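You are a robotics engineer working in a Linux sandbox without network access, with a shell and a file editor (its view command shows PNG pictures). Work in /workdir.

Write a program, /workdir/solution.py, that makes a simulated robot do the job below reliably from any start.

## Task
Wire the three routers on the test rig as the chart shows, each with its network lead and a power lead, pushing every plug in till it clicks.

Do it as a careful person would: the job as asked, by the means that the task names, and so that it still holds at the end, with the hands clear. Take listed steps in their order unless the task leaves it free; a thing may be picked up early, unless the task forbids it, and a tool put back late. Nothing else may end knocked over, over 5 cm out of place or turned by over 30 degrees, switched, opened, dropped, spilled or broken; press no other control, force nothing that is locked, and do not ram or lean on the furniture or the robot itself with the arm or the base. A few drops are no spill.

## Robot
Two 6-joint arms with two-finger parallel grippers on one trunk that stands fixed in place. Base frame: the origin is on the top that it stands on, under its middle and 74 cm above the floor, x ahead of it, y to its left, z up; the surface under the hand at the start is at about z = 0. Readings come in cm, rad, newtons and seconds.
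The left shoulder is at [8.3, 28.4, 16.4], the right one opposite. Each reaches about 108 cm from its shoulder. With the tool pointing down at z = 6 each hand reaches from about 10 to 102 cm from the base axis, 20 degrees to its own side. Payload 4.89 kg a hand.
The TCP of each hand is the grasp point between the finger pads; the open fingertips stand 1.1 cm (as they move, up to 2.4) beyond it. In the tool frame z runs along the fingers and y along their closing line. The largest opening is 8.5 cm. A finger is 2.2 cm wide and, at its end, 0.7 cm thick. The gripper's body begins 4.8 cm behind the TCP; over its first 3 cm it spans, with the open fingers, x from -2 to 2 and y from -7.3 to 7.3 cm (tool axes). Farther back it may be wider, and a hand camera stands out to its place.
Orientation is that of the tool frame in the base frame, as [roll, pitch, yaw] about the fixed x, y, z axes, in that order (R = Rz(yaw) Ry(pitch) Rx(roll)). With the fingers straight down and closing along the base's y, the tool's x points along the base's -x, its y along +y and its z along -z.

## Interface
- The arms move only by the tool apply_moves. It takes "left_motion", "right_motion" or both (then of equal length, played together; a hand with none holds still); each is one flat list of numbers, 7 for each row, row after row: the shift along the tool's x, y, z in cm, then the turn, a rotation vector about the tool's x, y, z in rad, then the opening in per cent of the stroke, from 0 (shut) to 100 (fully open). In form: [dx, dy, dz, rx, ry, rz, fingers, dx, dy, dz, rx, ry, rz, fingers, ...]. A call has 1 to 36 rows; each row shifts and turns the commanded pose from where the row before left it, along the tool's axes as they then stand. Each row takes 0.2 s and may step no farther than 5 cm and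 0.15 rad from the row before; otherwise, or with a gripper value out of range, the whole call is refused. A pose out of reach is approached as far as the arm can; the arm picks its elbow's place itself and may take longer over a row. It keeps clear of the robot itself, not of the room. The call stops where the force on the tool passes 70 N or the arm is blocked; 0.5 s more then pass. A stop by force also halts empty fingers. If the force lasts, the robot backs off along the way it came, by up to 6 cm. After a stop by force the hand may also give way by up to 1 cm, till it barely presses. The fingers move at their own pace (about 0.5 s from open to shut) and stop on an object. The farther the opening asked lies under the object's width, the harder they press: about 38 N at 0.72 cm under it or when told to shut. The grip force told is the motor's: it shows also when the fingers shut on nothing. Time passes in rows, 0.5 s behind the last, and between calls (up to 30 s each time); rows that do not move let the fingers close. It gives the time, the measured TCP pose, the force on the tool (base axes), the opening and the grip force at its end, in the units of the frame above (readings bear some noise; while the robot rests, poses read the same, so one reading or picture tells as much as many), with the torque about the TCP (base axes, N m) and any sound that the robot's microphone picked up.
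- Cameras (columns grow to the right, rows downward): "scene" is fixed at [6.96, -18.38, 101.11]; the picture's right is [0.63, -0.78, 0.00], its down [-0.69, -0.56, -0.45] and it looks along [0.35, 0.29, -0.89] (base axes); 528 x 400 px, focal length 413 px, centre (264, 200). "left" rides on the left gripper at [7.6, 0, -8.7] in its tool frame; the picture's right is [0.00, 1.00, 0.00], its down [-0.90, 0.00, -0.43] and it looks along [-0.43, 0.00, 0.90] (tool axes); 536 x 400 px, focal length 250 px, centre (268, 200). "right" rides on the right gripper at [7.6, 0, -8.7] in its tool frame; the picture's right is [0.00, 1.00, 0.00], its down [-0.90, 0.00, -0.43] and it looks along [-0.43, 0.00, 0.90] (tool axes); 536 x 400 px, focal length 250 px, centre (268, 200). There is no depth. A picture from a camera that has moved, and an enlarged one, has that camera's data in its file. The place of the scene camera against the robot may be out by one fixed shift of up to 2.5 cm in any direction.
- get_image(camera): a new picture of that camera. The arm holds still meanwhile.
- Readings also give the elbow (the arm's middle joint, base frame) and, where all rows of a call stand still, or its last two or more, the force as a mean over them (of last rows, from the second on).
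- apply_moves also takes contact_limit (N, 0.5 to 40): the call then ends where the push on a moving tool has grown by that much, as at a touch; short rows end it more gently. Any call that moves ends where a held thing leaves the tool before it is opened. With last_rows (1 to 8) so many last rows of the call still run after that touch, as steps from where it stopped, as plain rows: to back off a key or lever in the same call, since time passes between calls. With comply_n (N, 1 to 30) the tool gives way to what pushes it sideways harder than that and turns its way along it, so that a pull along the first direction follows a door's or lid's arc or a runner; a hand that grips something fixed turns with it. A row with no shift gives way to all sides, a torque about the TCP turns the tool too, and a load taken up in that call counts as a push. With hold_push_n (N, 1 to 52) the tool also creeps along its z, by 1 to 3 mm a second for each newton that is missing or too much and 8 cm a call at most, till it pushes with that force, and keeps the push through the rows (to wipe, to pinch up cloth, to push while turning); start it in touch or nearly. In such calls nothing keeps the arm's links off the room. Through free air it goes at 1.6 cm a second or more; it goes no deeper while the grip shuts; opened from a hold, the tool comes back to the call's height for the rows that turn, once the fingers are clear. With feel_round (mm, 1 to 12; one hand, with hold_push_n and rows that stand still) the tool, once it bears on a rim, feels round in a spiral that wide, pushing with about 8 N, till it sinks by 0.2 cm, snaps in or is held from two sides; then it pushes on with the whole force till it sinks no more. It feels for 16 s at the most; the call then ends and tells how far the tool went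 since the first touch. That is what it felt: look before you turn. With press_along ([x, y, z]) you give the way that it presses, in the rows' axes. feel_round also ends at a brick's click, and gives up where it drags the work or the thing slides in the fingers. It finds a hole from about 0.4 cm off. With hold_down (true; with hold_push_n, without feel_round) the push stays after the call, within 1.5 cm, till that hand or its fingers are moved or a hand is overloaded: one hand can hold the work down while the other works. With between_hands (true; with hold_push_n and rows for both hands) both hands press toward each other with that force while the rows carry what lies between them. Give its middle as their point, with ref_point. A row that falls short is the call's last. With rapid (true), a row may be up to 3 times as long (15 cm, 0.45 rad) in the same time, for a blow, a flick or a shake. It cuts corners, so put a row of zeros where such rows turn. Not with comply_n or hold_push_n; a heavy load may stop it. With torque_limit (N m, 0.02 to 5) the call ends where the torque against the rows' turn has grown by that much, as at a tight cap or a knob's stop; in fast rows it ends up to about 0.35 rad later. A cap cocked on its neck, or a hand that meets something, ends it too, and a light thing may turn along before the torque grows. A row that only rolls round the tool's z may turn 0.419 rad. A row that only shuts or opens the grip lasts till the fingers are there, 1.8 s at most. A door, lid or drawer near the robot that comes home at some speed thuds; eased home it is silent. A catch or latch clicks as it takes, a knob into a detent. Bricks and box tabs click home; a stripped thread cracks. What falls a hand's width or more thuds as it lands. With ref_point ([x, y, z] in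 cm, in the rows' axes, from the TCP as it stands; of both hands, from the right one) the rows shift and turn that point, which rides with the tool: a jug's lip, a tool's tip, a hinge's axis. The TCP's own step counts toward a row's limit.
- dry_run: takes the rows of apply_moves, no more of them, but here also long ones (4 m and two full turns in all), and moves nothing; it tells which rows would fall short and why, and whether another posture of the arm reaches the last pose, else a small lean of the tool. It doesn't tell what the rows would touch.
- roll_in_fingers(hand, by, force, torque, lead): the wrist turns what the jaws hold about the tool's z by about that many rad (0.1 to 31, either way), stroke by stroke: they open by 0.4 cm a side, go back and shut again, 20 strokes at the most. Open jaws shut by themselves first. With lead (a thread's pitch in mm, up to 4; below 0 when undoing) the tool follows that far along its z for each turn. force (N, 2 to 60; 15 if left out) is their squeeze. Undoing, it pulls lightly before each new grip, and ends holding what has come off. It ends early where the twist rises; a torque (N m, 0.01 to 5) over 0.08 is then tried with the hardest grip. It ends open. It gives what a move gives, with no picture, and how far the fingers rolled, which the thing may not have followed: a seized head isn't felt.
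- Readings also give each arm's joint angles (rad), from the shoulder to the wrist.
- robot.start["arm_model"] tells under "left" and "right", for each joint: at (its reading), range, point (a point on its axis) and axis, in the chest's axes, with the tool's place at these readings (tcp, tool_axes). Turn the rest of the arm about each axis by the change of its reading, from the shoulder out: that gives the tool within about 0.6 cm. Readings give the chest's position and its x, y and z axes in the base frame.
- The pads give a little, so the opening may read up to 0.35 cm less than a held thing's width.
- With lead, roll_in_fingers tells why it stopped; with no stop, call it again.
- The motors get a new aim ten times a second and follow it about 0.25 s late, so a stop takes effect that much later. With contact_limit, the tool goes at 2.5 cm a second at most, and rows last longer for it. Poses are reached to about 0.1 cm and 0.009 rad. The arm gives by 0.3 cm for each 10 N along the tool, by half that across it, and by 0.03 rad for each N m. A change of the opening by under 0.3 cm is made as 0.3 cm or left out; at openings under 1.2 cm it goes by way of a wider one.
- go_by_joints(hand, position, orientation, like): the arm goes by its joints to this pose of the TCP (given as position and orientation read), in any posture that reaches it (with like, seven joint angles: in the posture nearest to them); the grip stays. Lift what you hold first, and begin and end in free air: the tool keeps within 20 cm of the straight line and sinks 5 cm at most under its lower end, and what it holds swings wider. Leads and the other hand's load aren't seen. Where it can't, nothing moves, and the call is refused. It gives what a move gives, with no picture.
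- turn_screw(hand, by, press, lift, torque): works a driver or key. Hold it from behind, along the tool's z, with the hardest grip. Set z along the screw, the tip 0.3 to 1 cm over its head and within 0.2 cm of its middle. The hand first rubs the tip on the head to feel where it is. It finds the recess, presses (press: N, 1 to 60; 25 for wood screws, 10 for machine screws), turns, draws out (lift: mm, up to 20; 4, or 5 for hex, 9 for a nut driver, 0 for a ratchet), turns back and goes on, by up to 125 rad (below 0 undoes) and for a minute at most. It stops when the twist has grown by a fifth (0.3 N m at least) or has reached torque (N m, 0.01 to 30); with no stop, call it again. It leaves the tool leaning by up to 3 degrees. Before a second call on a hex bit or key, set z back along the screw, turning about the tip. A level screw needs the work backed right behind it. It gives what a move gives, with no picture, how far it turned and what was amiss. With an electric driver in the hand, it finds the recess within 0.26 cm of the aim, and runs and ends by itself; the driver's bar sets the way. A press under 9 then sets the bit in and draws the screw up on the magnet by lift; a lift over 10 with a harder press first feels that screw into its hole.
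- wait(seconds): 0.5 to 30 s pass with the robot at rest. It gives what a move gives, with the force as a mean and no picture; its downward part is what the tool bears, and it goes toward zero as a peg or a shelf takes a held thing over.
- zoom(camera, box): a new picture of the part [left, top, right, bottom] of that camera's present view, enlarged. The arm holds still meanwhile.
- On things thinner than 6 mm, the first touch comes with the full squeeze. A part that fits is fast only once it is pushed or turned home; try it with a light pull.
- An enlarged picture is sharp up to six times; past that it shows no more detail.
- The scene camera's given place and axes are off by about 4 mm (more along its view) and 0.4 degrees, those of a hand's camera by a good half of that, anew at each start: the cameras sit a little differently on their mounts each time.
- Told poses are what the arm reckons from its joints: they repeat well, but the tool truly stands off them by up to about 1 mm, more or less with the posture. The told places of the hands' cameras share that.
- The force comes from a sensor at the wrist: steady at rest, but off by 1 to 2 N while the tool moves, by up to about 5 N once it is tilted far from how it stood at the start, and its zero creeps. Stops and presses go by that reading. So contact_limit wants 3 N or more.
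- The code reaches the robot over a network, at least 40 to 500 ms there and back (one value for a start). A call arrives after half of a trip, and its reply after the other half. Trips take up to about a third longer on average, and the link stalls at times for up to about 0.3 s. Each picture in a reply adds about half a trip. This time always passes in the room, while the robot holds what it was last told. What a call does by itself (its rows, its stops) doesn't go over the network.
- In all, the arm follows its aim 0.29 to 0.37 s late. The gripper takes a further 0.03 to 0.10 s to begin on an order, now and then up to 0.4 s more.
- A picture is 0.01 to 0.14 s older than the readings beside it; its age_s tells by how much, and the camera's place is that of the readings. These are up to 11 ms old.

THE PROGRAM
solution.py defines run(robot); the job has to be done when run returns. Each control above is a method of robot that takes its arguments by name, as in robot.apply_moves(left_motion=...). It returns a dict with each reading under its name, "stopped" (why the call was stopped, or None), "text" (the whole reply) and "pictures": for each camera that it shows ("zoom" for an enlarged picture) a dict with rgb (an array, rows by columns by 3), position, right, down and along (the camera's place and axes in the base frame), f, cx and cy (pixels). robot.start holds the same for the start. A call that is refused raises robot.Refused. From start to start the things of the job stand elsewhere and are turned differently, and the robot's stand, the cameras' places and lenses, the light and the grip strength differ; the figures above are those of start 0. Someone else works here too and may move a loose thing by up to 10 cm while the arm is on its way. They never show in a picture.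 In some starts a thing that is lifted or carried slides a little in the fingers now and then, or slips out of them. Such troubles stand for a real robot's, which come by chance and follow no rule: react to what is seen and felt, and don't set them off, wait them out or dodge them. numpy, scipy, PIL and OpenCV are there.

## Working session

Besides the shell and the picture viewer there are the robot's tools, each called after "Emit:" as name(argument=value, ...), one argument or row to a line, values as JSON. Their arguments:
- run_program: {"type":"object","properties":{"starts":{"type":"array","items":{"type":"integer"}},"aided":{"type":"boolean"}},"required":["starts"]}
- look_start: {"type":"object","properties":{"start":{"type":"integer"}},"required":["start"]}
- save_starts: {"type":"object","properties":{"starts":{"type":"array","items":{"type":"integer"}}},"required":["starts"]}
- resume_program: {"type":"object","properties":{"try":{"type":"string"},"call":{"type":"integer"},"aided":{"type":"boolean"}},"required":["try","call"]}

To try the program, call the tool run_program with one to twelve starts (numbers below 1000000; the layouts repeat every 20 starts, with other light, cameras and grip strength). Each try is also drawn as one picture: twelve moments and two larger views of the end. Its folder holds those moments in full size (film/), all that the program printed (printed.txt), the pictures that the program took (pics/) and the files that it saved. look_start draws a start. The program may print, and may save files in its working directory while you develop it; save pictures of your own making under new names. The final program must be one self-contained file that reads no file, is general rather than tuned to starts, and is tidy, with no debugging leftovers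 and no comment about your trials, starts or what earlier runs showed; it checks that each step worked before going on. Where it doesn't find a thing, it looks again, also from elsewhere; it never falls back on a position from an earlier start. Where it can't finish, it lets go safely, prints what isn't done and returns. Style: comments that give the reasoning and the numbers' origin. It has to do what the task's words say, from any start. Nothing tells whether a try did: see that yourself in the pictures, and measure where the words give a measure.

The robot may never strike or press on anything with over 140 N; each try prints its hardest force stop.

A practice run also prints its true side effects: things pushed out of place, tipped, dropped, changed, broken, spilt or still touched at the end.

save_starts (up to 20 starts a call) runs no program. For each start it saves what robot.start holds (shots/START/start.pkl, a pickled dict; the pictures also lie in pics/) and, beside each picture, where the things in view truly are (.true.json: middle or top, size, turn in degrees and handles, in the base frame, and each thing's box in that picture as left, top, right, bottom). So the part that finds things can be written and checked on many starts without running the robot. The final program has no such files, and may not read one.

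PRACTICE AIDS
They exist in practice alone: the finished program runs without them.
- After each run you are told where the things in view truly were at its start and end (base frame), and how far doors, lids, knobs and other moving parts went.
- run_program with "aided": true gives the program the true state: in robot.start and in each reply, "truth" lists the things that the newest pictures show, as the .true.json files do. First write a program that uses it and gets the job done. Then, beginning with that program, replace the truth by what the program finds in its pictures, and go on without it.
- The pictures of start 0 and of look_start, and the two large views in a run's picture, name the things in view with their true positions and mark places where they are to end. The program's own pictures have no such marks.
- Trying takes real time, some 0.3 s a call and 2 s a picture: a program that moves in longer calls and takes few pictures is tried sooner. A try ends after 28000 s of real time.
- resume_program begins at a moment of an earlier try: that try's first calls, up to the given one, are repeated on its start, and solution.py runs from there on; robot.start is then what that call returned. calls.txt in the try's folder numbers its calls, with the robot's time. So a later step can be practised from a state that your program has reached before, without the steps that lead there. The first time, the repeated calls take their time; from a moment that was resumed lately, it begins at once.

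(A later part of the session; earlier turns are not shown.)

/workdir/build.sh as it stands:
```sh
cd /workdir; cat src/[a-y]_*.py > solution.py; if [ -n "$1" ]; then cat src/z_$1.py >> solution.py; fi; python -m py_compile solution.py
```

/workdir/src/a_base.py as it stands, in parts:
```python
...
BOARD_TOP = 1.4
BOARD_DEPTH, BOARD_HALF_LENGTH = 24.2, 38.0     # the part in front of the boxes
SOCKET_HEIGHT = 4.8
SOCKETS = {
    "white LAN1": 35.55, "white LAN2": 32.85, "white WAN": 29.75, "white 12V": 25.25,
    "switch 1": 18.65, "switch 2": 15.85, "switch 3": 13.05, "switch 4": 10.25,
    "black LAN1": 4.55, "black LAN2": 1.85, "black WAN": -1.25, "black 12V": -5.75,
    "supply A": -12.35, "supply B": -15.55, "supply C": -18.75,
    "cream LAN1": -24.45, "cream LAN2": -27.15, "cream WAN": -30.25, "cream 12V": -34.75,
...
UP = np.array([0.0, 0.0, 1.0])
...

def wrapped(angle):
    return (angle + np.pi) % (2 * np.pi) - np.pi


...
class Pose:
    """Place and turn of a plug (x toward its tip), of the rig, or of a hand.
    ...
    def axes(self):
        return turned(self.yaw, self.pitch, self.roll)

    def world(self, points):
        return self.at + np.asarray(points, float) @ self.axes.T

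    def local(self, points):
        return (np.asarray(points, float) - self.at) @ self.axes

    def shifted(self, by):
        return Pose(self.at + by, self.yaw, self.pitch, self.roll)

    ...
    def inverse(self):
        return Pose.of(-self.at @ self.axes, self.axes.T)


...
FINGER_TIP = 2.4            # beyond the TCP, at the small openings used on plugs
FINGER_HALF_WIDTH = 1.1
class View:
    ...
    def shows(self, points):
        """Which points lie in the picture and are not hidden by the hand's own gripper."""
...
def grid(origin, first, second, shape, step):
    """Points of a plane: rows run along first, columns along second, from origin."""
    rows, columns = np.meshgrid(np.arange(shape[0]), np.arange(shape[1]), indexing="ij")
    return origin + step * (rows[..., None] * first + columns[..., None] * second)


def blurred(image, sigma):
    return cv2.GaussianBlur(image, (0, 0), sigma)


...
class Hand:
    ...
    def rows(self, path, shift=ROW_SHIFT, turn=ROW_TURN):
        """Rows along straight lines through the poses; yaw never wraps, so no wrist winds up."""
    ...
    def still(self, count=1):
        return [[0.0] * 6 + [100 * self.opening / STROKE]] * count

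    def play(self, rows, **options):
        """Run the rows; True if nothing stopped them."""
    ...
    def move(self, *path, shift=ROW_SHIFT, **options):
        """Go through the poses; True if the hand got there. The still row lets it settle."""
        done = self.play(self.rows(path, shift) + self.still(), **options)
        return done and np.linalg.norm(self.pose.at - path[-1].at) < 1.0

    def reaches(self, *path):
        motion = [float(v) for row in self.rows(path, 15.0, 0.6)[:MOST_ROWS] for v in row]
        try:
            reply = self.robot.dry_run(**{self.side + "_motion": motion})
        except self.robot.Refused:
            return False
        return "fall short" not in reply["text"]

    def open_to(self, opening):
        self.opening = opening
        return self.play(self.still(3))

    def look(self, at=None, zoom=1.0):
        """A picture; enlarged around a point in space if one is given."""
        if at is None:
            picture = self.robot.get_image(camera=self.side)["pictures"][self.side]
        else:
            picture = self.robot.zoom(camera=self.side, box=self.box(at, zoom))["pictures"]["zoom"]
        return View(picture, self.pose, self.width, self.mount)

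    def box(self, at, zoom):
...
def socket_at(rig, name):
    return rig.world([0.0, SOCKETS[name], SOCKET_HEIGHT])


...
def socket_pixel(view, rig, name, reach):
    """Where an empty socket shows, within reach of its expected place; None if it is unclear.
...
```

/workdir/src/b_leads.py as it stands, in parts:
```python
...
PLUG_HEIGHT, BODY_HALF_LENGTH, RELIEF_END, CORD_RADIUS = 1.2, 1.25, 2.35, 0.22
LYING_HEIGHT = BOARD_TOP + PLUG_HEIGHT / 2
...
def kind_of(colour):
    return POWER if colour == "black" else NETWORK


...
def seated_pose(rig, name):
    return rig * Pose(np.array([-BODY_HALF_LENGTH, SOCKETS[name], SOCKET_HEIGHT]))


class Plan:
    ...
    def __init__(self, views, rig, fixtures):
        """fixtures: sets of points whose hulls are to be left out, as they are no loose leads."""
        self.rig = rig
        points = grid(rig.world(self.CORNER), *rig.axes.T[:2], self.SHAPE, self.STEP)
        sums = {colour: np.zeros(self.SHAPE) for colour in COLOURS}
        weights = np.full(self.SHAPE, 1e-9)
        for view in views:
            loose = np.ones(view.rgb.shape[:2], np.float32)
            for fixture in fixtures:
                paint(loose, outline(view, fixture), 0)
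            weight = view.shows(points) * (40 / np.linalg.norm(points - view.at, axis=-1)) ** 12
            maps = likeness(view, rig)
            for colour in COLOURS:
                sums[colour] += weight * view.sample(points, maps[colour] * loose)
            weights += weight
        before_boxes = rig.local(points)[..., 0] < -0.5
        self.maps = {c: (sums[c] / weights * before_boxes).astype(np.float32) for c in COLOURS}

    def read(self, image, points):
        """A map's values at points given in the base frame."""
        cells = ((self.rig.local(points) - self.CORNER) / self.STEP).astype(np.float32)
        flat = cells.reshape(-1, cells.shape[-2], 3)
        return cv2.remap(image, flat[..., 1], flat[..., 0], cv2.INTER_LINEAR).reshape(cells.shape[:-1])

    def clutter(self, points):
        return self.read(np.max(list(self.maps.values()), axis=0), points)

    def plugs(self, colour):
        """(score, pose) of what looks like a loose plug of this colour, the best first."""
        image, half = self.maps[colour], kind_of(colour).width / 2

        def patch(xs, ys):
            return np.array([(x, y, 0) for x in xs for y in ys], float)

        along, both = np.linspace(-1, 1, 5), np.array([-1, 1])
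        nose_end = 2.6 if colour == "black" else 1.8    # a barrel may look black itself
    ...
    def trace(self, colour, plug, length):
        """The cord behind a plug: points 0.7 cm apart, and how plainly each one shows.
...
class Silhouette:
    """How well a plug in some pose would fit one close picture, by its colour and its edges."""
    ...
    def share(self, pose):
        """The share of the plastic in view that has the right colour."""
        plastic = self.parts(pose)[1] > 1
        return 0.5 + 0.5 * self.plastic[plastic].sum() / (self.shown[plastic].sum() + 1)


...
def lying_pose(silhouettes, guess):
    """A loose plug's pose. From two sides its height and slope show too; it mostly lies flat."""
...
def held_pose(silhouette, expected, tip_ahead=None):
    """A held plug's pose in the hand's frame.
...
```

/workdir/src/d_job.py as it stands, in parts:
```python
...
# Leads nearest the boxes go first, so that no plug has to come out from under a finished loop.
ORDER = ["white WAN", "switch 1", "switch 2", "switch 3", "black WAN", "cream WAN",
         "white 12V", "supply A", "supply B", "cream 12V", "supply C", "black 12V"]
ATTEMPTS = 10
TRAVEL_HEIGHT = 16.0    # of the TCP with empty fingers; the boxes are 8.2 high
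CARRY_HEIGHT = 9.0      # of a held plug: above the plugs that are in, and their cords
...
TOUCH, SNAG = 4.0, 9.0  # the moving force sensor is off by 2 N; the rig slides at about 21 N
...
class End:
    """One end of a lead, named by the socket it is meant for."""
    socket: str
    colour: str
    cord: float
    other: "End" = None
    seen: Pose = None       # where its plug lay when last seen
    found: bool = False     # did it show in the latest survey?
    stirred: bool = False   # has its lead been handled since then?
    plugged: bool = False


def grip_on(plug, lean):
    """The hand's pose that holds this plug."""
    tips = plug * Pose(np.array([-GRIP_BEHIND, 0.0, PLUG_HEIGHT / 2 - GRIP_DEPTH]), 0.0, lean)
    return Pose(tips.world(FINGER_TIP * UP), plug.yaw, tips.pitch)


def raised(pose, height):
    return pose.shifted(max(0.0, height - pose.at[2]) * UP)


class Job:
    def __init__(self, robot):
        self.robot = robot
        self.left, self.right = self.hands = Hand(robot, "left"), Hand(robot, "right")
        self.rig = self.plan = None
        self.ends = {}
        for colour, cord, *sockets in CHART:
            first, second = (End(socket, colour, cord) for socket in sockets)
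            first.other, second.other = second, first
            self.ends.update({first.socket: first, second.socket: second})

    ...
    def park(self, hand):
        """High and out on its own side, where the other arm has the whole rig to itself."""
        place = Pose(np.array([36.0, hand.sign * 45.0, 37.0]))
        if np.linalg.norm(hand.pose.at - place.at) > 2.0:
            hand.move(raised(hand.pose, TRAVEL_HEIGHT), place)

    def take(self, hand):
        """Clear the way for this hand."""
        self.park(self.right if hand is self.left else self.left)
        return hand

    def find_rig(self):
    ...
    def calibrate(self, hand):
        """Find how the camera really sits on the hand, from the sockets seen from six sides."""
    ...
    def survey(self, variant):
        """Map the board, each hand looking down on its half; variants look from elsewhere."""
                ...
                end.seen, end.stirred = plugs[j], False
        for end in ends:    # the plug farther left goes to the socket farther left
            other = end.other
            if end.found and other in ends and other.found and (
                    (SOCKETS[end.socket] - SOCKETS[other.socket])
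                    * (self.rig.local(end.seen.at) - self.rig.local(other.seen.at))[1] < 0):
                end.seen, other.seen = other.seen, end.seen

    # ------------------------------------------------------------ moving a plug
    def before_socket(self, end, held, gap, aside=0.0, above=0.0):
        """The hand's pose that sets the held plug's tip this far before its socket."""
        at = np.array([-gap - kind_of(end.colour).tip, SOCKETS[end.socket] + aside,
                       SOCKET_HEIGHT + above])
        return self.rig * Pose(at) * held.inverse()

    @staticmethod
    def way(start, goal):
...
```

Emit:
run_program(
  starts=[1],
)

```text
start 1: the program ran to its end; ended at 222 s after 657 calls; force stops 0; side effects: none; picture: runs/018_start1/film.png
truly, at the start (base frame, cm): yellow network lead middle [33.5, 9.9, 1.7]; yellow network plug middle [33.8, 27.2, 2.0], turned -1.0 degrees; yellow network plug middle [33.1, -7.3, 2.0], turned 179.0 degrees; green network lead middle [29.9, -10.0, 1.7]; green network plug middle [30.3, 8.7, 2.0], turned -1.0 degrees; green network plug middle [29.5, -28.8, 2.0], turned 179.0 degrees; red network lead middle [26.9, -3.0, 1.7]; red network plug middle [27.4, 26.8, 2.0], turned -1.0 degrees; red network plug middle [26.2, -32.7, 2.0], turned 179.0 degrees; black power lead middle [23.7, 2.1, 1.6]; black power plug middle [24.3, 28.2, 2.0], turned -1.0 degrees; black power plug middle [23.2, -24.0, 2.0], turned 179.0 degrees; black power lead middle [20.3, -7.8, 1.6]; black power plug middle [20.9, 18.2, 2.0], turned -1.0 degrees; black power plug middle [19.8, -33.9, 2.0], turned 179.0 degrees; black power lead middle [17.5, -0.8, 1.6]
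truly, at the end (base frame, cm): yellow network lead middle [33.5, 9.9, 1.7]; yellow network plug middle [33.8, 27.2, 2.0], turned -1.0 degrees; yellow network plug middle [33.1, -7.3, 2.0], turned 179.0 degrees; green network lead middle [29.9, -10.0, 1.7]; green network plug middle [30.3, 8.7, 2.0], turned -1.0 degrees; green network plug middle [29.5, -28.8, 2.0], turned 179.0 degrees; red network lead middle [26.9, -3.0, 1.7]; red network plug middle [27.4, 26.8, 2.0], turned -1.0 degrees; red network plug middle [26.2, -32.7, 2.0], turned 179.0 degrees; black power lead middle [23.7, 2.1, 1.6]; black power plug middle [24.3, 28.2, 2.0], turned -1.0 degrees; black power plug middle [23.2, -24.0, 2.0], turned 179.0 degrees; black power lead middle [20.3, -7.8, 1.6]; black power plug middle [20.9, 18.2, 2.0], turned -1.0 degrees; black power lead middle [17.5, -0.8, 1.6]; black power plug middle [18.0, 25.3, 2.0], turned -1.0 degrees
left 14 [[19.4, -13.3], [19.4, -10.2], [19.4, -14.8], [23.7], [27.3]]
left 17 [[20.8, -14.8], [20.8, -11.7], [20.8, -15.6], [24.4], [28.0]]
left 20 [[22.3, -17.2], [22.3, -14.1], [22.3, -18.0], [26.6], [29.5]]
left 23 [[25.2, -18.8], [25.2, -19.5], [25.2, -20.3], [28.8], [31.6]]
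left 27 [[30.9, -21.1], [30.9, -24.2], [30.9, -39.8], [33.8], [35.9]]
left 32 [[45.3, -34.4], [45.3, -34.4], [45.3, -34.4], [45.3], [45.3]]
left 38 [[-33.6], [-33.6], [-33.6], [], []]
left 43 [[-39.1], [-39.1], [-39.1], [], []]
left hand would fall short: row 3, 4 (row 3: the arm would meet the robot's body; short by 2.6 cm and 0.14 rad; no clear posture reaches the last pose from here; it does with the tool turned by [0.192, 0.192, 0.0] rad about the base axes)
left hand would fall short: row 4, 5 (row 4: the arm would meet the other arm; short by 6.7 cm and 0.0 rad; no clear posture reaches the last pose from here; it does with the tool turned by [-0.262, 0.0, 0.0] rad about the base axes)
left hand would fall short: row 3, 4 (row 3: the arm would meet the other arm; short by 9.4 cm and 0.0 rad; no clear posture reaches the last pose from here)
right 14 [[-19.4, 13.3], [-19.4, 14.8], [-19.4, 10.2], [-23.7], [-27.3]]
right 17 [[-20.8, 14.8], [-20.8, 15.6], [-20.8, 11.7], [-24.4], [-28.0]]
right 20 [[-23.0, 17.2], [-23.0, 18.0], [-22.3, 14.1], [-26.6], [-29.5]]
right 23 [[-25.2, 18.8], [-25.2, 20.3], [-25.2, 18.8], [-28.8], [-31.6]]
right 27 [[-30.9, 21.1], [-30.9, 40.6], [-30.9, 24.2], [-33.8], [-35.9]]
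right 32 [[-45.3, 35.9], [-45.3, 35.9], [-45.3, 35.9], [-45.3], [-45.3]]
right 38 [[34.4], [34.4], [34.4], [], []]
right 43 [[39.1], [39.1], [39.1], [], []]
```

```bash
cd /workdir && cp src/d_job.py old_d_job_017.py && python - <<'E'
import re
s=open('src/d_job.py').read()
a=s.index("    # ------------------------------------------------------------ moving a plug")
head=s[:a]
head=head.replace('''ORDER = ["white WAN", "switch 1", "switch 2", "switch 3", "black WAN", "cream WAN",
         "white 12V", "supply A", "supply B", "cream 12V", "supply C", "black 12V"]
ATTEMPTS = 10
''','''ORDER = ["switch 1", "switch 2", "switch 3", "white WAN", "black WAN", "cream WAN",
         "white 12V", "supply A", "supply B", "cream 12V", "supply C", "black 12V"]
PATIENCE, MOST_TRIES = 10, 30       # an end waits for the others after so many tries
CHECK_GAP = 4.3         # between tip and box, where the held plug shows against the board
''').replace('''    plugged: bool = False
''','''    plugged: bool = False
    tries: int = 0
    balks: int = 0          # times running that its plug was not found or could not be taken
''').replace('''        self.rig = self.plan = None
''','''        self.rig = self.plan = None
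        self.poor_pinches = []
''')
body='''    # ------------------------------------------------------------ choosing places and grips
    def before_socket(self, end, held, gap):
        """The hand's pose that sets the held plug's tip this far before its socket."""
        at = np.array([-gap - kind_of(end.colour).tip, SOCKETS[end.socket], SOCKET_HEIGHT])
        return self.rig * Pose(at) * held.inverse()

    @staticmethod
    def way(start, goal):
        """Up, over and down; forward first, as an arm cannot pass close by its own base."""
        height = CARRY_HEIGHT + FINGER_TIP
        start, over = raised(start, height), raised(goal, height)
        at = np.array([max(start.at[0], over.at[0]), 0.7 * start.at[1] + 0.3 * over.at[1], height])
        middle = Pose(at, (start.yaw + over.yaw) / 2, (start.pitch + over.pitch) / 2)
        return [start, middle, over, goal]

    def shortfall(self, hand, points):
        """By how much a hand lacks easy reach: it needs 24 cm from its base, 31 from the other."""
        own, other = (np.linalg.norm((points - h.base)[..., :2], axis=-1)
                      for h in (hand, self.other(hand)))
        return np.maximum(np.maximum(25.5 - own, 32.0 - other), 0)

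    def spot_costs(self, end, points, yaws, crowding):
        """How poor these places are for this end's plug to lie and be picked up from."""
        ahead = np.stack([np.cos(yaws), np.sin(yaws), 0 * yaws], axis=-1)
        covered = np.mean([self.plan.read(crowding, (points + x * ahead)[None])[0]
                           for x in (-1.5, 0, 1.5)], axis=0)
        socket = socket_at(self.rig, end.socket)
        out_of_reach = np.min([self.shortfall(hand, points) + 0.5 * self.shortfall(hand, socket)
                               for hand in self.hands], axis=0)
        x, y, _ = self.rig.local(points).T
        off_board = np.max([x + 6.0, -x - BOARD_DEPTH + 1.5, np.abs(y) - BOARD_HALF_LENGTH + 2,
                            0 * x], axis=0)
        return 12 * covered + 0.5 * out_of_reach + 0.5 * off_board

    def within_cord(self, end, points, length):
        """Which points a piece of cord this long reaches from the other end, if that is in."""
        anchor = seated_pose(self.rig, end.other.socket).world([-RELIEF_END, 0, 0])
        return (np.linalg.norm(points - anchor, axis=-1) < length - 2.0) | (not end.other.plugged)

    def choose(self, end):
        """A hand, the plug's pose with the yaw to take it at, a lean, and if it gets to the socket.

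        Leaning takes the wrist away from the arm's base; a plug that points at the robot can be
        approached by turning the wrist either way.
        """
        yaw = end.seen.yaw
        yaws = [yaw] + [yaw - 2 * np.pi * np.sign(yaw)] * int(abs(yaw) > 2.0)
        leftward = end.seen.at[1] + socket_at(self.rig, end.socket)[1] > 0
        part_way = None
        for hand in self.hands if leftward else self.hands[::-1]:
            if self.shortfall(hand, end.seen.at) > 8:
                continue
            self.take(hand)
            for lean, yaw in itertools.product((0.0, 0.1, 0.2), yaws):
                plug = Pose(end.seen.at, yaw, end.seen.pitch)
                grip = grip_on(plug, lean)
                held = grip.inverse() * plug
                approach = [raised(grip, TRAVEL_HEIGHT), grip.shifted(0.7 * unit(hand.base - grip.at))]
                if hand.reaches(*approach, *self.way(grip, self.before_socket(end, held, CHECK_GAP)),
                                self.before_socket(end, held, -2.0)):
                    return hand, plug, lean, True
                if part_way is None and hand.reaches(*approach):
                    part_way = hand, plug, lean, False
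        return part_way

    # ------------------------------------------------------------ moving a plug
    def pick(self, hand, end, plug, lean):
        """Look closely, then grip. Returns the plug's pose in the hand, or None."""
        kind = kind_of(end.colour)
        hover = grip_on(plug, lean).shifted(7.0 * UP)
        side = plug.axes[:, 1] * np.sign(plug.axes[:, 1] @ (plug.at - hand.base))
        hand.opening = kind.width + 1.1
        silhouettes = []
        for pose in (raised(hover.shifted(9.0 * side), TRAVEL_HEIGHT), hover):
            hand.move(raised(hand.pose, pose.at[2]), pose)
            silhouettes.insert(0, Silhouette(hand.look(plug.at, 2.5), self.rig, end.colour, plug))
        closer, score = lying_pose(silhouettes, plug)
        _, reversed_score = lying_pose(silhouettes, Pose(plug.at, plug.yaw + np.pi))
        shares = [s.share(closer) for s in silhouettes]
        log("close", end.socket, hand.side, lean, plug.at, plug.yaw, "->", closer.at, closer.yaw,
            closer.pitch, "score", score, reversed_score, shares)
        end.balks += 1
        if reversed_score > score + 0.3 or min(shares) < 0.6:
            return None
        end.seen = closer
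        end.stirred = end.other.stirred = True
        grip = grip_on(closer, lean)
        hand.move(grip.shifted(2.5 * UP))
        if hand.move(grip.shifted(0.5 * UP), shift=0.5, contact_limit=TOUCH):
            hand.move(grip, shift=0.25, contact_limit=TOUCH)
        log("down", hand.pose.at - grip.at, hand.force, hand.stopped)
        if hand.pose.at[2] < grip.at[2] + 0.25:
            hand.open_to(0.0)
            log("grip", hand.width, hand.force)
            if self.holds(hand, end):
                end.balks = 0
                held = hand.pose.inverse() * closer
                return Pose(held.at * [1, 0, 1], 0.0, held.pitch)
        end.balks += 1      # something is in the fingers' way; another look will not help
        self.let_go(hand, max(hand.width, kind.width) + 0.6)
        return None

    def let_go(self, hand, opening):
        hand.open_to(opening)
        hand.move(raised(hand.pose, TRAVEL_HEIGHT - 4))

    @staticmethod
    def holds(hand, end):
        return abs(hand.width - kind_of(end.colour).width) < 0.17

    def lay_down(self, hand, end, held):
        """Set the held plug on a free part of the board; it is let go only once it is down."""
        points = grid(self.rig.world([-22.0, -35.0, LYING_HEIGHT]), *self.rig.axes.T[:2],
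                      (16, 71), 1.0).reshape(-1, 3)
        yaws = np.full(len(points), self.rig.yaw)
        costs = (self.spot_costs(end, points, yaws, self.plan.crowding())
                 + 0.03 * np.linalg.norm(points - socket_at(self.rig, end.socket), axis=1)
                 + self.shortfall(hand, points) + 100 * ~self.within_cord(end, points, end.cord))
        for _ in range(6):
            spot = points[costs.argmin()]
            goal = Pose(spot, self.rig.yaw) * held.inverse()
            if hand.reaches(*self.way(hand.pose, goal)):
                log("lay down at", self.rig.local(spot), costs.min())
                hand.move(*self.way(hand.pose, goal.shifted(0.8 * UP)), contact_limit=SNAG)
                break
            costs[np.linalg.norm(points - spot, axis=1) < 5] += 10
        self.set_down(hand, end, held)

    def set_down(self, hand, end, held):
        """Lower the plug where it is, till it touches, and let go."""
        if self.holds(hand, end):
            drop = (hand.pose * held).at[2] - LYING_HEIGHT + 0.2
            hand.move(hand.pose.shifted(-drop * UP), shift=0.3, contact_limit=TOUCH)
        end.seen = hand.pose * held
        self.let_go(hand, kind_of(end.colour).width + 1.0)

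    # ------------------------------------------------------------ towing a plug by its cord
    def cord_of(self, end):
        """Points along the cord, from this end on, and how plainly each shows."""
        if end.found:
            return self.plan.trace(end.colour, end.seen, end.cord - 3.0)
        other = end.other
        if other.plugged:
            start = self.plan.apparent(seated_pose(self.rig, other.socket))
        elif other.found:
            start = other.seen
        else:
            return np.zeros((0, 3)), np.zeros(0)
        path, shown = self.plan.trace(end.colour, start, end.cord - 1.0)
        return path[::-1], shown[::-1]

    def tows(self, end):
        """Ways to tow a plug to a better place, the best first: hand, pinch and where to pull to."""
        path, shown = self.cord_of(end)
        if len(path) == 0:
            return []
        crowding = self.plan.crowding(spared=path[:1] + np.vstack(
            [np.outer([6, 3], path[0] - path[1]), path - path[0]]))
        plug = path[0] + RELIEF_END * unit(path[0] - path[2])
        turns, pulls = (a.ravel() for a in np.meshgrid(np.arange(-1.2, 1.3, 0.3), np.arange(5, 22, 2)))
        finger_room = np.array([(x, y * s, 0) for x in (-1.2, 0, 1.2) for y in (0.8, 1.3, 1.8)
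                                for s in (-1, 1)])
        ways = []
        for i in range(3, len(path) - 10, 2):
            along = path[i - 2] - path[i + 2]
            pinch = Pose(path[i], np.arctan2(along[1], along[0]))
            if shown[i - 2:i + 3].mean() < 0.4 or self.rig.local(pinch.at)[0] > -5.0:
                continue
            yaws = pinch.yaw + turns
            goals = pinch.at - pulls[:, None] * np.column_stack([np.cos(yaws), np.sin(yaws), 0 * yaws])
            # The plug trails after the fingers as on a string.
            trail = unit(plug - goals)
            spots = goals + np.linalg.norm(plug - pinch.at) * trail
            costs = (self.spot_costs(end, spots, np.arctan2(trail[:, 1], trail[:, 0]), crowding)
                     + 0.03 * pulls + 0.4 * np.abs(turns) + 0.02 * i
                     + 6 * self.plan.clutter(pinch.world(finger_room)[None]).mean()
                     + 2 * (shown[:i] < 0.15).mean() * end.found
                     + 3 * sum(np.linalg.norm(pinch.at - at) < 2.5 for at in self.poor_pinches)
                     + 100 * (self.rig.local(goals)[:, 0] > -6.0)
                     + 100 * ~self.within_cord(end, goals, end.cord - 0.7 * i))
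            for hand in self.hands:
                total = costs + self.shortfall(hand, pinch.at) + self.shortfall(hand, goals)
                k = total.argmin()
                ways.append((total[k], hand, pinch, Pose(goals[k], yaws[k])))
        return [way[1:] for way in sorted(ways, key=lambda way: way[0]) if way[0] < 50]

    def tow(self, end):
        """Draw a plug out by its cord: it lies too near an arm's base, or under another cord."""
        for hand, pinch, goal in self.tows(end)[:8]:
            half_turns = np.pi * np.round(pinch.yaw / np.pi)    # a cord is the same either way round
            down = Pose(np.r_[pinch.at[:2], BOARD_TOP + FINGER_TIP], pinch.yaw - half_turns)
            there = Pose(np.r_[goal.at[:2], down.at[2]], goal.yaw - half_turns)
            lifted = [pose.shifted(1.6 * UP) for pose in (down, there)]    # over lying plugs
            if self.take(hand).reaches(raised(down, TRAVEL_HEIGHT), down, *lifted):
                break
        else:
            log("no tow")
            return
        log("tow", end.socket, hand.side, self.rig.local(down.at), down.yaw, "->", self.rig.local(there.at), there.yaw)
        hand.opening = 1.9
        hand.move(raised(hand.pose, TRAVEL_HEIGHT), raised(down, TRAVEL_HEIGHT), down.shifted(4.0 * UP))
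        if hand.move(down.shifted(0.7 * UP), shift=0.5, contact_limit=TOUCH):
            hand.move(down.shifted(0.05 * UP), shift=0.15, contact_limit=TOUCH)
        log("  down", hand.pose.at - down.at, hand.force)
        hand.open_to(0.0)
        log("  pinch", hand.width, hand.force)
        if 0.1 < hand.width < 0.6:
            end.stirred = end.other.stirred = True
            start = hand.pose
            hand.move(*lifted, there.shifted(0.6 * UP), contact_limit=6.0)
            log("  towed", hand.pose.at - there.at, hand.width, hand.force, hand.stopped)
            if end.seen is not None:
                end.seen = end.seen.shifted(0.8 * (hand.pose.at - start.at) * [1, 1, 0])
            end.balks = 0
        else:
            self.poor_pinches.append(pinch.at)
        self.let_go(hand, hand.width + 1.3)

    # ------------------------------------------------------------ plugging in
    def measure_held(self, hand, end, held, tip_ahead):
        near = hand.pose * held
        silhouette = Silhouette(hand.look(near.at, 3.0), self.rig, end.colour, near, dimmest=0.8)
        seen = held_pose(silhouette, held, tip_ahead)
        log("held", held.at, held.pitch, "->", seen.at - held.at, seen.pitch - held.pitch,
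            silhouette.share(hand.pose * seen), tip_ahead)
        return seen

    def can_go_home(self, end, held):
        """Held like this, would the plug be home before the fingers meet the box?"""
        seated = Pose(np.array([-BODY_HALF_LENGTH, 0.0, 0.0])) * held.inverse()
        edge = seated.world([[FINGER_HALF_WIDTH, 0, z - FINGER_TIP] for z in (0.0, 3.6)])
        return edge[:, 0].max() < -0.05 and seated.pitch < 0.5

    def find_socket(self, hand, name):
        """Correct the rig's place by this socket, seen just beyond the held plug."""
        view = hand.look(socket_at(self.rig, name), 3.5)
        for reach in (0.4, 0.8):
            pixel = socket_pixel(view, self.rig, name, reach)
            if pixel is not None:
                ray = view.axes @ np.r_[(pixel - view.centre) / view.f, 1.0]
                socket = view.at + ray * (SOCKET_HEIGHT - view.at[2]) / ray[2]
                log("socket", socket - socket_at(self.rig, name))
                self.rig = self.rig.shifted(socket - socket_at(self.rig, name))
                return True
        log("socket not seen")
        return False

    def depth(self, hand, end, held):
        """How far the held plug's tip is beyond the front of the box."""
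        return self.rig.local((hand.pose * held).world([kind_of(end.colour).tip, 0, 0]))[0]

    def nudge(self, hand, forward):
        return hand.play(hand.rows([hand.pose.shifted(forward * self.rig.axes[:, 0])]))

    def push_home(self, hand, end, held):
        """Raise the push in small steps till the plug clicks, which takes 15 to 17 N."""
        start = self.depth(hand, end, held)
        for _ in range(16):
            push = -hand.force @ self.rig.axes[:, 0]
            if hand.snapped or push > 22 or self.depth(hand, end, held) > start + 1.3:
                break
            self.nudge(hand, 0.25 if push < 8 else 0.1)
            log("  push", self.depth(hand, end, held), hand.force, hand.snapped)
        return hand.snapped

    def insert(self, hand, end, gripped):
        """Carry the held plug to its socket and plug it in; failing that, lay it down again."""
        kind, held, tip_ahead = kind_of(end.colour), gripped, None
        if not hand.move(*self.way(hand.pose, self.before_socket(end, held, CHECK_GAP)),
                         contact_limit=SNAG):
            log("carry ended", hand.stopped, hand.width, hand.force, hand.pose.at)
            self.set_down(hand, end, held)
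            return
        for attempt in range(3):
            if not self.holds(hand, end):
                break
            held = self.measure_held(hand, end, gripped, tip_ahead)
            if not self.can_go_home(end, held):
                log("badly held")
                break
            hand.move(self.before_socket(end, held, 2.0), contact_limit=TOUCH)
            self.find_socket(hand, end.socket)
            for gap in (1.1, 0.5):
                hand.move(self.before_socket(end, held, gap), contact_limit=TOUCH)
            hand.snapped = False
            hand.move(self.before_socket(end, held, BODY_HALF_LENGTH - kind.tip), shift=0.1,
                      contact_limit=11.0)
            touched = self.depth(hand, end, held)
            log("entry", touched, hand.force,
                self.rig.local((hand.pose * held).world([kind.tip, 0, 0])) - [0, SOCKETS[end.socket], SOCKET_HEIGHT], hand.width)
            if attempt == 2 and not hand.snapped:
                hand.play(hand.still(3), hold_push_n=18, feel_round=6, press_along=[-1, 0, 0])
                log("felt", self.depth(hand, end, held), hand.force, hand.snapped, hand.stopped)
            if self.holds(hand, end) and self.push_home(hand, end, held):
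                # Ease off first: the arm gives 0.03 cm for each newton, and would spring forward.
                self.nudge(hand, 0.03 * (hand.force @ self.rig.axes[:, 0]))
                log("  eased", self.depth(hand, end, held), hand.force)
                self.let_go(hand, kind.width + (0.4 if "switch" in end.socket else 0.7))
                end.plugged = True
                log("PLUGGED", end.socket)
                return
            # A tip that meets the box reads 0.15 cm deep, as the pads give.
            tip_ahead = gripped.local(held.world([kind.tip, 0, 0]))[0] - (touched - 0.15)
            hand.move(self.before_socket(end, held, 0.5), shift=0.3)
            hand.move(self.before_socket(end, held, CHECK_GAP), contact_limit=SNAG)
        if self.holds(hand, end):
            self.lay_down(hand, end, held)
        else:
            self.set_down(hand, end, held)

    # ------------------------------------------------------------ one step after another
    def advance(self, end):
        """Look the board over and do the next thing that brings this end nearer its socket."""
        self.survey(end.tries if end.balks else 0)
        log("survey", end.socket, end.tries, end.balks, {e.socket: (*self.rig.local(e.seen.at)[:2].round(1).tolist(), round(np.degrees(e.seen.yaw))) if e.found else None for e in self.ends.values() if not e.plugged})
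        end.tries += 1
        if not end.found and not end.balks:
            end.balks = 1
            return
        choice = self.choose(end) if end.found and end.balks < 2 else None
        if choice is None:
            self.tow(end)
            return
        hand, plug, lean, direct = choice
        held = self.pick(self.take(hand), end, plug, lean)
        if held is not None:
            (self.insert if direct else self.lay_down)(hand, end, held)

    def wire(self):
        while True:
            waiting = [end for end in map(self.ends.get, ORDER)
                       if not end.plugged and end.tries < MOST_TRIES]
            if not waiting:
                return
            self.advance(min(waiting, key=lambda end: end.tries // PATIENCE))


def log(*things):
    def short(t):
        if isinstance(t, (float, np.floating)):
            return f"{t:.2f}"
        if isinstance(t, np.ndarray) or (isinstance(t, list) and t and isinstance(t[0], float)):
            return "[" + " ".join(f"{v:.2f}" for v in t) + "]"
        return str(t)
    print(*map(short, things))


def run(robot):
    job = Job(robot)
    for hand in job.hands:
        hand.move(raised(hand.pose, 37.0))
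    job.park(job.left)
    job.find_rig()
    for hand in job.hands[::-1]:
        job.calibrate(hand)
    job.wire()
    job.survey(0)
    for hand in job.hands:
        job.park(hand)
    print("not done:", [name for name, end in job.ends.items() if not end.plugged])
'''
head=head.replace('''    def take(self, hand):
        """Clear the way for this hand."""
        self.park(self.right if hand is self.left else self.left)
''','''    def other(self, hand):
        return self.right if hand is self.left else self.left

    def take(self, hand):
        """Clear the way for this hand."""
        self.park(self.other(hand))
''')
open('src/d_job.py','w').write(head+body)

s=open('src/a_base.py').read()
s=s.replace('''def wrapped(angle):''','''def unit(vectors):
    return vectors / np.linalg.norm(vectors, axis=-1, keepdims=True)


def wrapped(angle):''')
open('src/a_base.py','w').write(s)

s=open('src/b_leads.py').read()
s=s.replace('''        self.rig = rig
        points = grid''','''        self.rig, self.eyes = rig, [view.at for view in views]
        points = grid''')
s=s.replace('''    def plugs(self, colour):''','''    def crowding(self, spared=None):
        """A map of how near leads lie, leaving out the one along the spared points."""
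        image = np.max(list(self.maps.values()), axis=0)
        if spared is not None:
            cells = (self.rig.local(spared) - self.CORNER)[:, 1::-1] / self.STEP
            for part, width in ((cells, 1.0), (cells[:3], 2.4)):    # the cord, its plug
                cv2.polylines(image, [np.round(part).astype(np.int32)], False, 0, int(width / self.STEP))
        return blurred(image, 1.1 / self.STEP)

    def apparent(self, plug):
        """Where a plug that is higher up shows on the maps."""
        eye = min(self.eyes, key=lambda at: np.linalg.norm(at - plug.at))
        return Pose(eye + (plug.at - eye) * (self.CORNER[2] - eye[2]) / (plug.at[2] - eye[2]), plug.yaw)

    def plugs(self, colour):''')
open('src/b_leads.py','w').write(s)
E
sed -i 's/^PATIENCE, MOST_TRIES = 10, 30/PATIENCE, MOST_TRIES = 6, 6/' src/d_job.py; sh build.sh && echo ok
```

```text
ok
```

Emit:
run_program(
  starts=[1,13],
)

```text
start 1: the program ran to its end; ended at 936 s after 468 calls; force stops 0; side effects: none; picture: runs/019_start1/film.png
truly, at the start (base frame, cm): yellow network lead middle [33.5, 9.9, 1.7]; yellow network plug middle [33.8, 27.2, 2.0], turned -1.0 degrees; yellow network plug middle [33.1, -7.3, 2.0], turned 179.0 degrees; green network lead middle [29.9, -10.0, 1.7]; green network plug middle [30.3, 8.7, 2.0], turned -1.0 degrees; green network plug middle [29.5, -28.8, 2.0], turned 179.0 degrees; red network lead middle [26.9, -3.0, 1.7]; red network plug middle [27.4, 26.8, 2.0], turned -1.0 degrees; red network plug middle [26.2, -32.7, 2.0], turned 179.0 degrees; black power lead middle [23.7, 2.1, 1.6]; black power plug middle [24.3, 28.2, 2.0], turned -1.0 degrees; black power plug middle [23.2, -24.0, 2.0], turned 179.0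 degrees; black power lead middle [20.3, -7.8, 1.6]; black power plug middle [20.9, 18.2, 2.0], turned -1.0 degrees; black power plug middle [19.8, -33.9, 2.0], turned 179.0 degrees; black power lead middle [17.5, -0.8, 1.6]
truly, at the end (base frame, cm): yellow network lead middle [30.0, 20.8, 3.3]; yellow network plug middle [39.2, 26.6, 4.8], turned -91.0 degrees; yellow network plug middle [39.0, 15.5, 4.8], turned -90.0 degrees; green network lead middle [29.6, 4.3, 3.1]; green network plug middle [39.0, 12.7, 4.8], turned -92.0 degrees; green network plug middle [38.6, -4.4, 4.8], turned -91.0 degrees; red network lead middle [27.8, -11.3, 2.8]; red network plug middle [38.9, 9.8, 4.8], turned -90.0 degrees; red network plug middle [37.9, -33.3, 4.8], turned -92.0 degrees; black power lead middle [29.2, 3.3, 3.3]; black power plug middle [39.0, 22.1, 4.8], turned -90.0 degrees; black power plug middle [38.2, -15.5, 4.8], turned -92.0 degrees; black power lead middle [24.9, -13.7, 2.8]; black power plug middle [38.4, -8.9, 4.9], turned -91.0 degrees; black power plug middle [38.2, -18.7, 4.8], turned -92.0 degrees; black power lead middle [24.7, -29.9, 2.8]
 [-1.10 0.90 -0.30]
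PLUGGED supply B
survey cream 12V 0 0 {'black 12V': (-16.9, 28.4, 85), 'supply C': (-22.4, 27.9, 80), 'cream 12V': (-22.2, -24.1, -90)}
tow cream 12V right [-22.49 -14.05 3.80] -1.53 -> [-22.99 -5.07 3.80] -1.53
  down [0.05 -0.05 0.04] [0.10 -0.20 1.90]
  pinch 0.28 [-0.20 1.10 1.20]
  towed [0.01 -0.03 0.60] 0.24 [-0.20 0.40 0.70] None
survey cream 12V 1 0 {'black 12V': (-16.9, 28.4, 85), 'supply C': (-21.8, 29.8, 35), 'cream 12V': (-22.4, -15.2, -90)}
close cream 12V right 0.00 [17.08 -17.99 2.00] -1.57 -> [17.08 -17.93 1.99] -1.57 0.01 score 12.59 8.89 [np.float32(0.8998662), np.float32(0.88434315)]
down [0.05 0.03 -0.01] [-0.30 1.00 0.50] None
grip 1.20 [-0.40 0.50 0.50]
held [0.47 -0.00 -2.23] -0.00 -> [0.00 0.00 0.00] 0.00 0.96 None
socket [-0.02 0.01 -0.00]
entry 0.46 [-1.10 0.10 -0.10] [0.46 -0.04 0.02] 1.20
  push 0.44 [-8.40 1.00 2.40] False
  push 0.45 [-11.50 0.40 3.20] False
  push 0.50 [-13.70 -0.50 4.00] False
  push 0.52 [-14.40 -0.30 4.10] False
  push 0.89 [-8.00 2.10 1.60] True
  eased 0.89 [-0.80 0.80 0.30]
PLUGGED cream 12V
survey supply C 0 0 {'black 12V': (-16.7, 28.4, 85), 'supply C': (-19.8, 9.4, 95)}
close supply C right 0.00 [20.08 6.57 2.00] 1.66 -> [20.11 6.74 2.02] 1.63 0.03 score 12.60 8.87 [np.float32(0.8980686), np.float32(0.8672721)]
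down [0.04 -0.02 -0.08] [-0.50 0.20 0.80] None
grip 1.20 [-0.70 0.30 0.90]
held [0.47 0.00 -2.17] -0.00 -> [0.05 -0.02 -0.04] 0.00 0.96 None
socket [0.01 -0.01 0.00]
entry 0.34 [-2.30 0.20 0.50] [0.34 -0.03 -0.00] 1.20
  push 0.36 [-9.80 -2.70 3.30] False
  push 0.37 [-10.50 -3.00 3.00] False
  push 0.52 [-10.10 -3.10 2.90] False
  push 0.57 [-13.60 -4.50 3.60] False
  push 0.59 [-14.30 -3.80 3.90] False
  push 0.66 [-17.00 -2.40 4.70] False
  push 0.93 [-9.00 -1.70 2.50] True
  eased 1.00 [-0.80 -2.50 0.10]
PLUGGED supply C
survey black 12V 0 0 {'black 12V': (-16.7, 28.6, 85)}
close black 12V left 0.00 [23.59 25.71 2.00] 1.48 -> [23.46 25.69 2.01] 1.50 0.00 score 12.60 9.18 [np.float32(0.92403793), np.float32(0.91388357)]
down [0.01 -0.01 0.01] [0.90 0.80 0.20] None
grip 1.20 [0.70 0.70 0.20]
held [0.48 0.00 -2.24] 0.01 -> [0.03 -0.03 -0.06] 0.07 0.96 None
socket [0.03 -0.09 0.00]
entry 0.51 [0.20 0.60 0.40] [0.51 0.01 -0.03] 1.20
  push 0.51 [-5.90 1.70 2.30] False
  push 0.52 [-10.50 0.60 3.00] False
  push 0.54 [-12.70 2.60 3.40] False
  push 0.61 [-15.30 2.00 3.20] False
  push 0.97 [-7.70 0.80 1.60] True
  eased 0.99 [-3.00 -0.30 0.70]
PLUGGED black 12V
not done: []

start 13: the program ran to its end; ended at 1925 s after 1199 calls; force stops 1, the hardest at 71 N; side effects: none; picture: runs/019_start13/film.png
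truly, at the start (base frame, cm): yellow network lead middle [33.0, 0.1, 1.7]; yellow network plug middle [32.9, 17.4, 2.0], turned 1.0 degrees; yellow network plug middle [33.2, -17.1, 2.0], turned -179.0 degrees; green network lead middle [30.0, -19.9, 1.7]; green network plug middle [29.8, -1.1, 2.0], turned 1.0 degrees; green network plug middle [30.2, -38.6, 2.0], turned -179.0 degrees; red network lead middle [26.8, -12.9, 1.7]; red network plug middle [26.5, 16.8, 2.0], turned 1.0 degrees; red network plug middle [27.0, -42.7, 2.0], turned -179.0 degrees; black power lead middle [23.4, -7.9, 1.6]; black power plug middle [23.3, 18.1, 2.0], turned 1.0 degrees; black power plug middle [23.7, -34.0, 2.0], turned -179.0 degrees; black power lead middle [20.3, -18.0, 1.6]; black power plug middle [20.1, 8.1, 2.0], turned 1.0 degrees; black power plug middle [20.6, -44.1, 2.0], turned -179.0 degrees; black power lead middle [17.3, -11.0, 1.6]
truly, at the end (base frame, cm): yellow network lead middle [28.4, 7.0, 2.5]; yellow network plug middle [31.8, -7.0, 2.0], turned 46.0 degrees; yellow network plug middle [38.3, 16.9, 4.7], turned 92.0 degrees; green network lead middle [29.4, -7.1, 3.5]; green network plug middle [38.4, 3.0, 4.8], turned -87.0 degrees; green network plug middle [38.6, -14.1, 4.8], turned -88.0 degrees; red network lead middle [29.1, -19.7, 2.6]; red network plug middle [38.4, 0.3, 4.8], turned -91.0 degrees; red network plug middle [38.8, -43.0, 4.8], turned -91.0 degrees; black power lead middle [28.2, 7.6, 3.1]; black power plug middle [38.2, 12.5, 4.8], turned -90.0 degrees; black power plug middle [13.5, -6.2, 1.0], turned 58.0 degrees; black power lead middle [30.0, 16.1, 3.0]; black power plug middle [16.4, 31.7, 0.6], turned 64.0 degrees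; black power plug middle [20.7, 1.2, 2.1], turned 85.0 degrees; black power lead middle [21.6, 3.2, 1.5]
eft 0.00 [20.72 1.08 2.00] -3.14 -> [20.67 1.12 2.03] -3.22 0.00 score 8.59 6.11 [np.float32(0.85702837), np.float32(0.88246787)]
down [-0.11 -7.91 11.04] [17.00 -0.70 2.90] None
survey supply C 1 2 {'switch 1': (-7.8, 5.9, -40), 'supply A': (-25.0, -7.6, -95), 'black 12V': None, 'supply B': None, 'supply C': (-9.9, 14.9, -125), 'cream 12V': (-24.5, -0.5, 85)}
no tow
survey supply C 2 2 {'switch 1': (-7.9, 5.9, -40), 'supply A': (-24.8, -7.5, -90), 'black 12V': (-21.8, 40.8, -5), 'supply B': None, 'supply C': None, 'cream 12V': (-24.5, -0.3, 85)}
no tow
survey supply C 3 2 {'switch 1': (-7.8, 5.8, -45), 'supply A': (-25.0, -7.4, -95), 'black 12V': (-21.8, 41.0, -40), 'supply B': None, 'supply C': (-18.6, 14.0, -180), 'cream 12V': (-24.5, -0.2, 85)}
no tow
survey supply C 4 2 {'switch 1': (-8.1, 6.1, -45), 'supply A': (-24.9, -6.4, -95), 'black 12V': (-21.7, 40.8, -40), 'supply B': None, 'supply C': (-18.6, 14.0, -180), 'cream 12V': (-24.5, 0.5, 90)}
no tow
survey supply C 5 2 {'switch 1': (-8.1, 6.1, -45), 'supply A': (-24.8, -5.5, -95), 'black 12V': (-21.7, 41.1, -35), 'supply B': None, 'supply C': (-18.6, 14.0, -180), 'cream 12V': (-24.5, 0.6, 85)}
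no tow
survey black 12V 0 0 {'switch 1': (-8.3, 6.2, -45), 'supply A': None, 'black 12V': (-22.5, 41.8, 155), 'supply B': (-24.5, -3.6, -90), 'supply C': (-18.6, 14.0, -180), 'cream 12V': (-24.5, -0.1, 85)}
no tow
survey black 12V 1 0 {'switch 1': (-8.3, 6.5, -40), 'supply A': None, 'black 12V': (-22.4, 41.6, 160), 'supply B': (-24.5, -3.3, -90), 'supply C': (-18.6, 14.0, -180), 'cream 12V': (-24.5, 0.2, 85)}
no tow
survey black 12V 2 0 {'switch 1': (-8.4, 6.5, -45), 'supply A': None, 'black 12V': (-22.4, 41.6, 160), 'supply B': (-24.5, -2.7, -90), 'supply C': (-18.8, 14.0, -180), 'cream 12V': (-24.5, 0.4, 85)}
no tow
survey black 12V 3 0 {'switch 1': (-8.7, 6.5, -45), 'supply A': None, 'black 12V': (-22.5, 41.8, 160), 'supply B': (-24.5, -3.0, -90), 'supply C': (-18.6, 14.0, -180), 'cream 12V': (-1.4, -8.4, 75)}
no tow
survey black 12V 4 0 {'switch 1': (-8.6, 6.5, -45), 'supply A': (-4.2, -16.3, 135), 'black 12V': (-22.6, 41.8, 160), 'supply B': None, 'supply C': (-18.6, 14.0, -180), 'cream 12V': (-1.1, -9.0, 85)}
no tow
survey black 12V 5 0 {'switch 1': (-8.7, 7.0, -40), 'supply A': None, 'black 12V': (-22.5, 41.9, 160), 'supply B': (-23.6, -17.3, -30), 'supply C': (-18.8, 14.0, -180), 'cream 12V': (-1.1, -5.5, -75)}
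no tow
not done: ['switch 1', 'supply A', 'black 12V', 'supply B', 'supply C', 'cream 12V']
```

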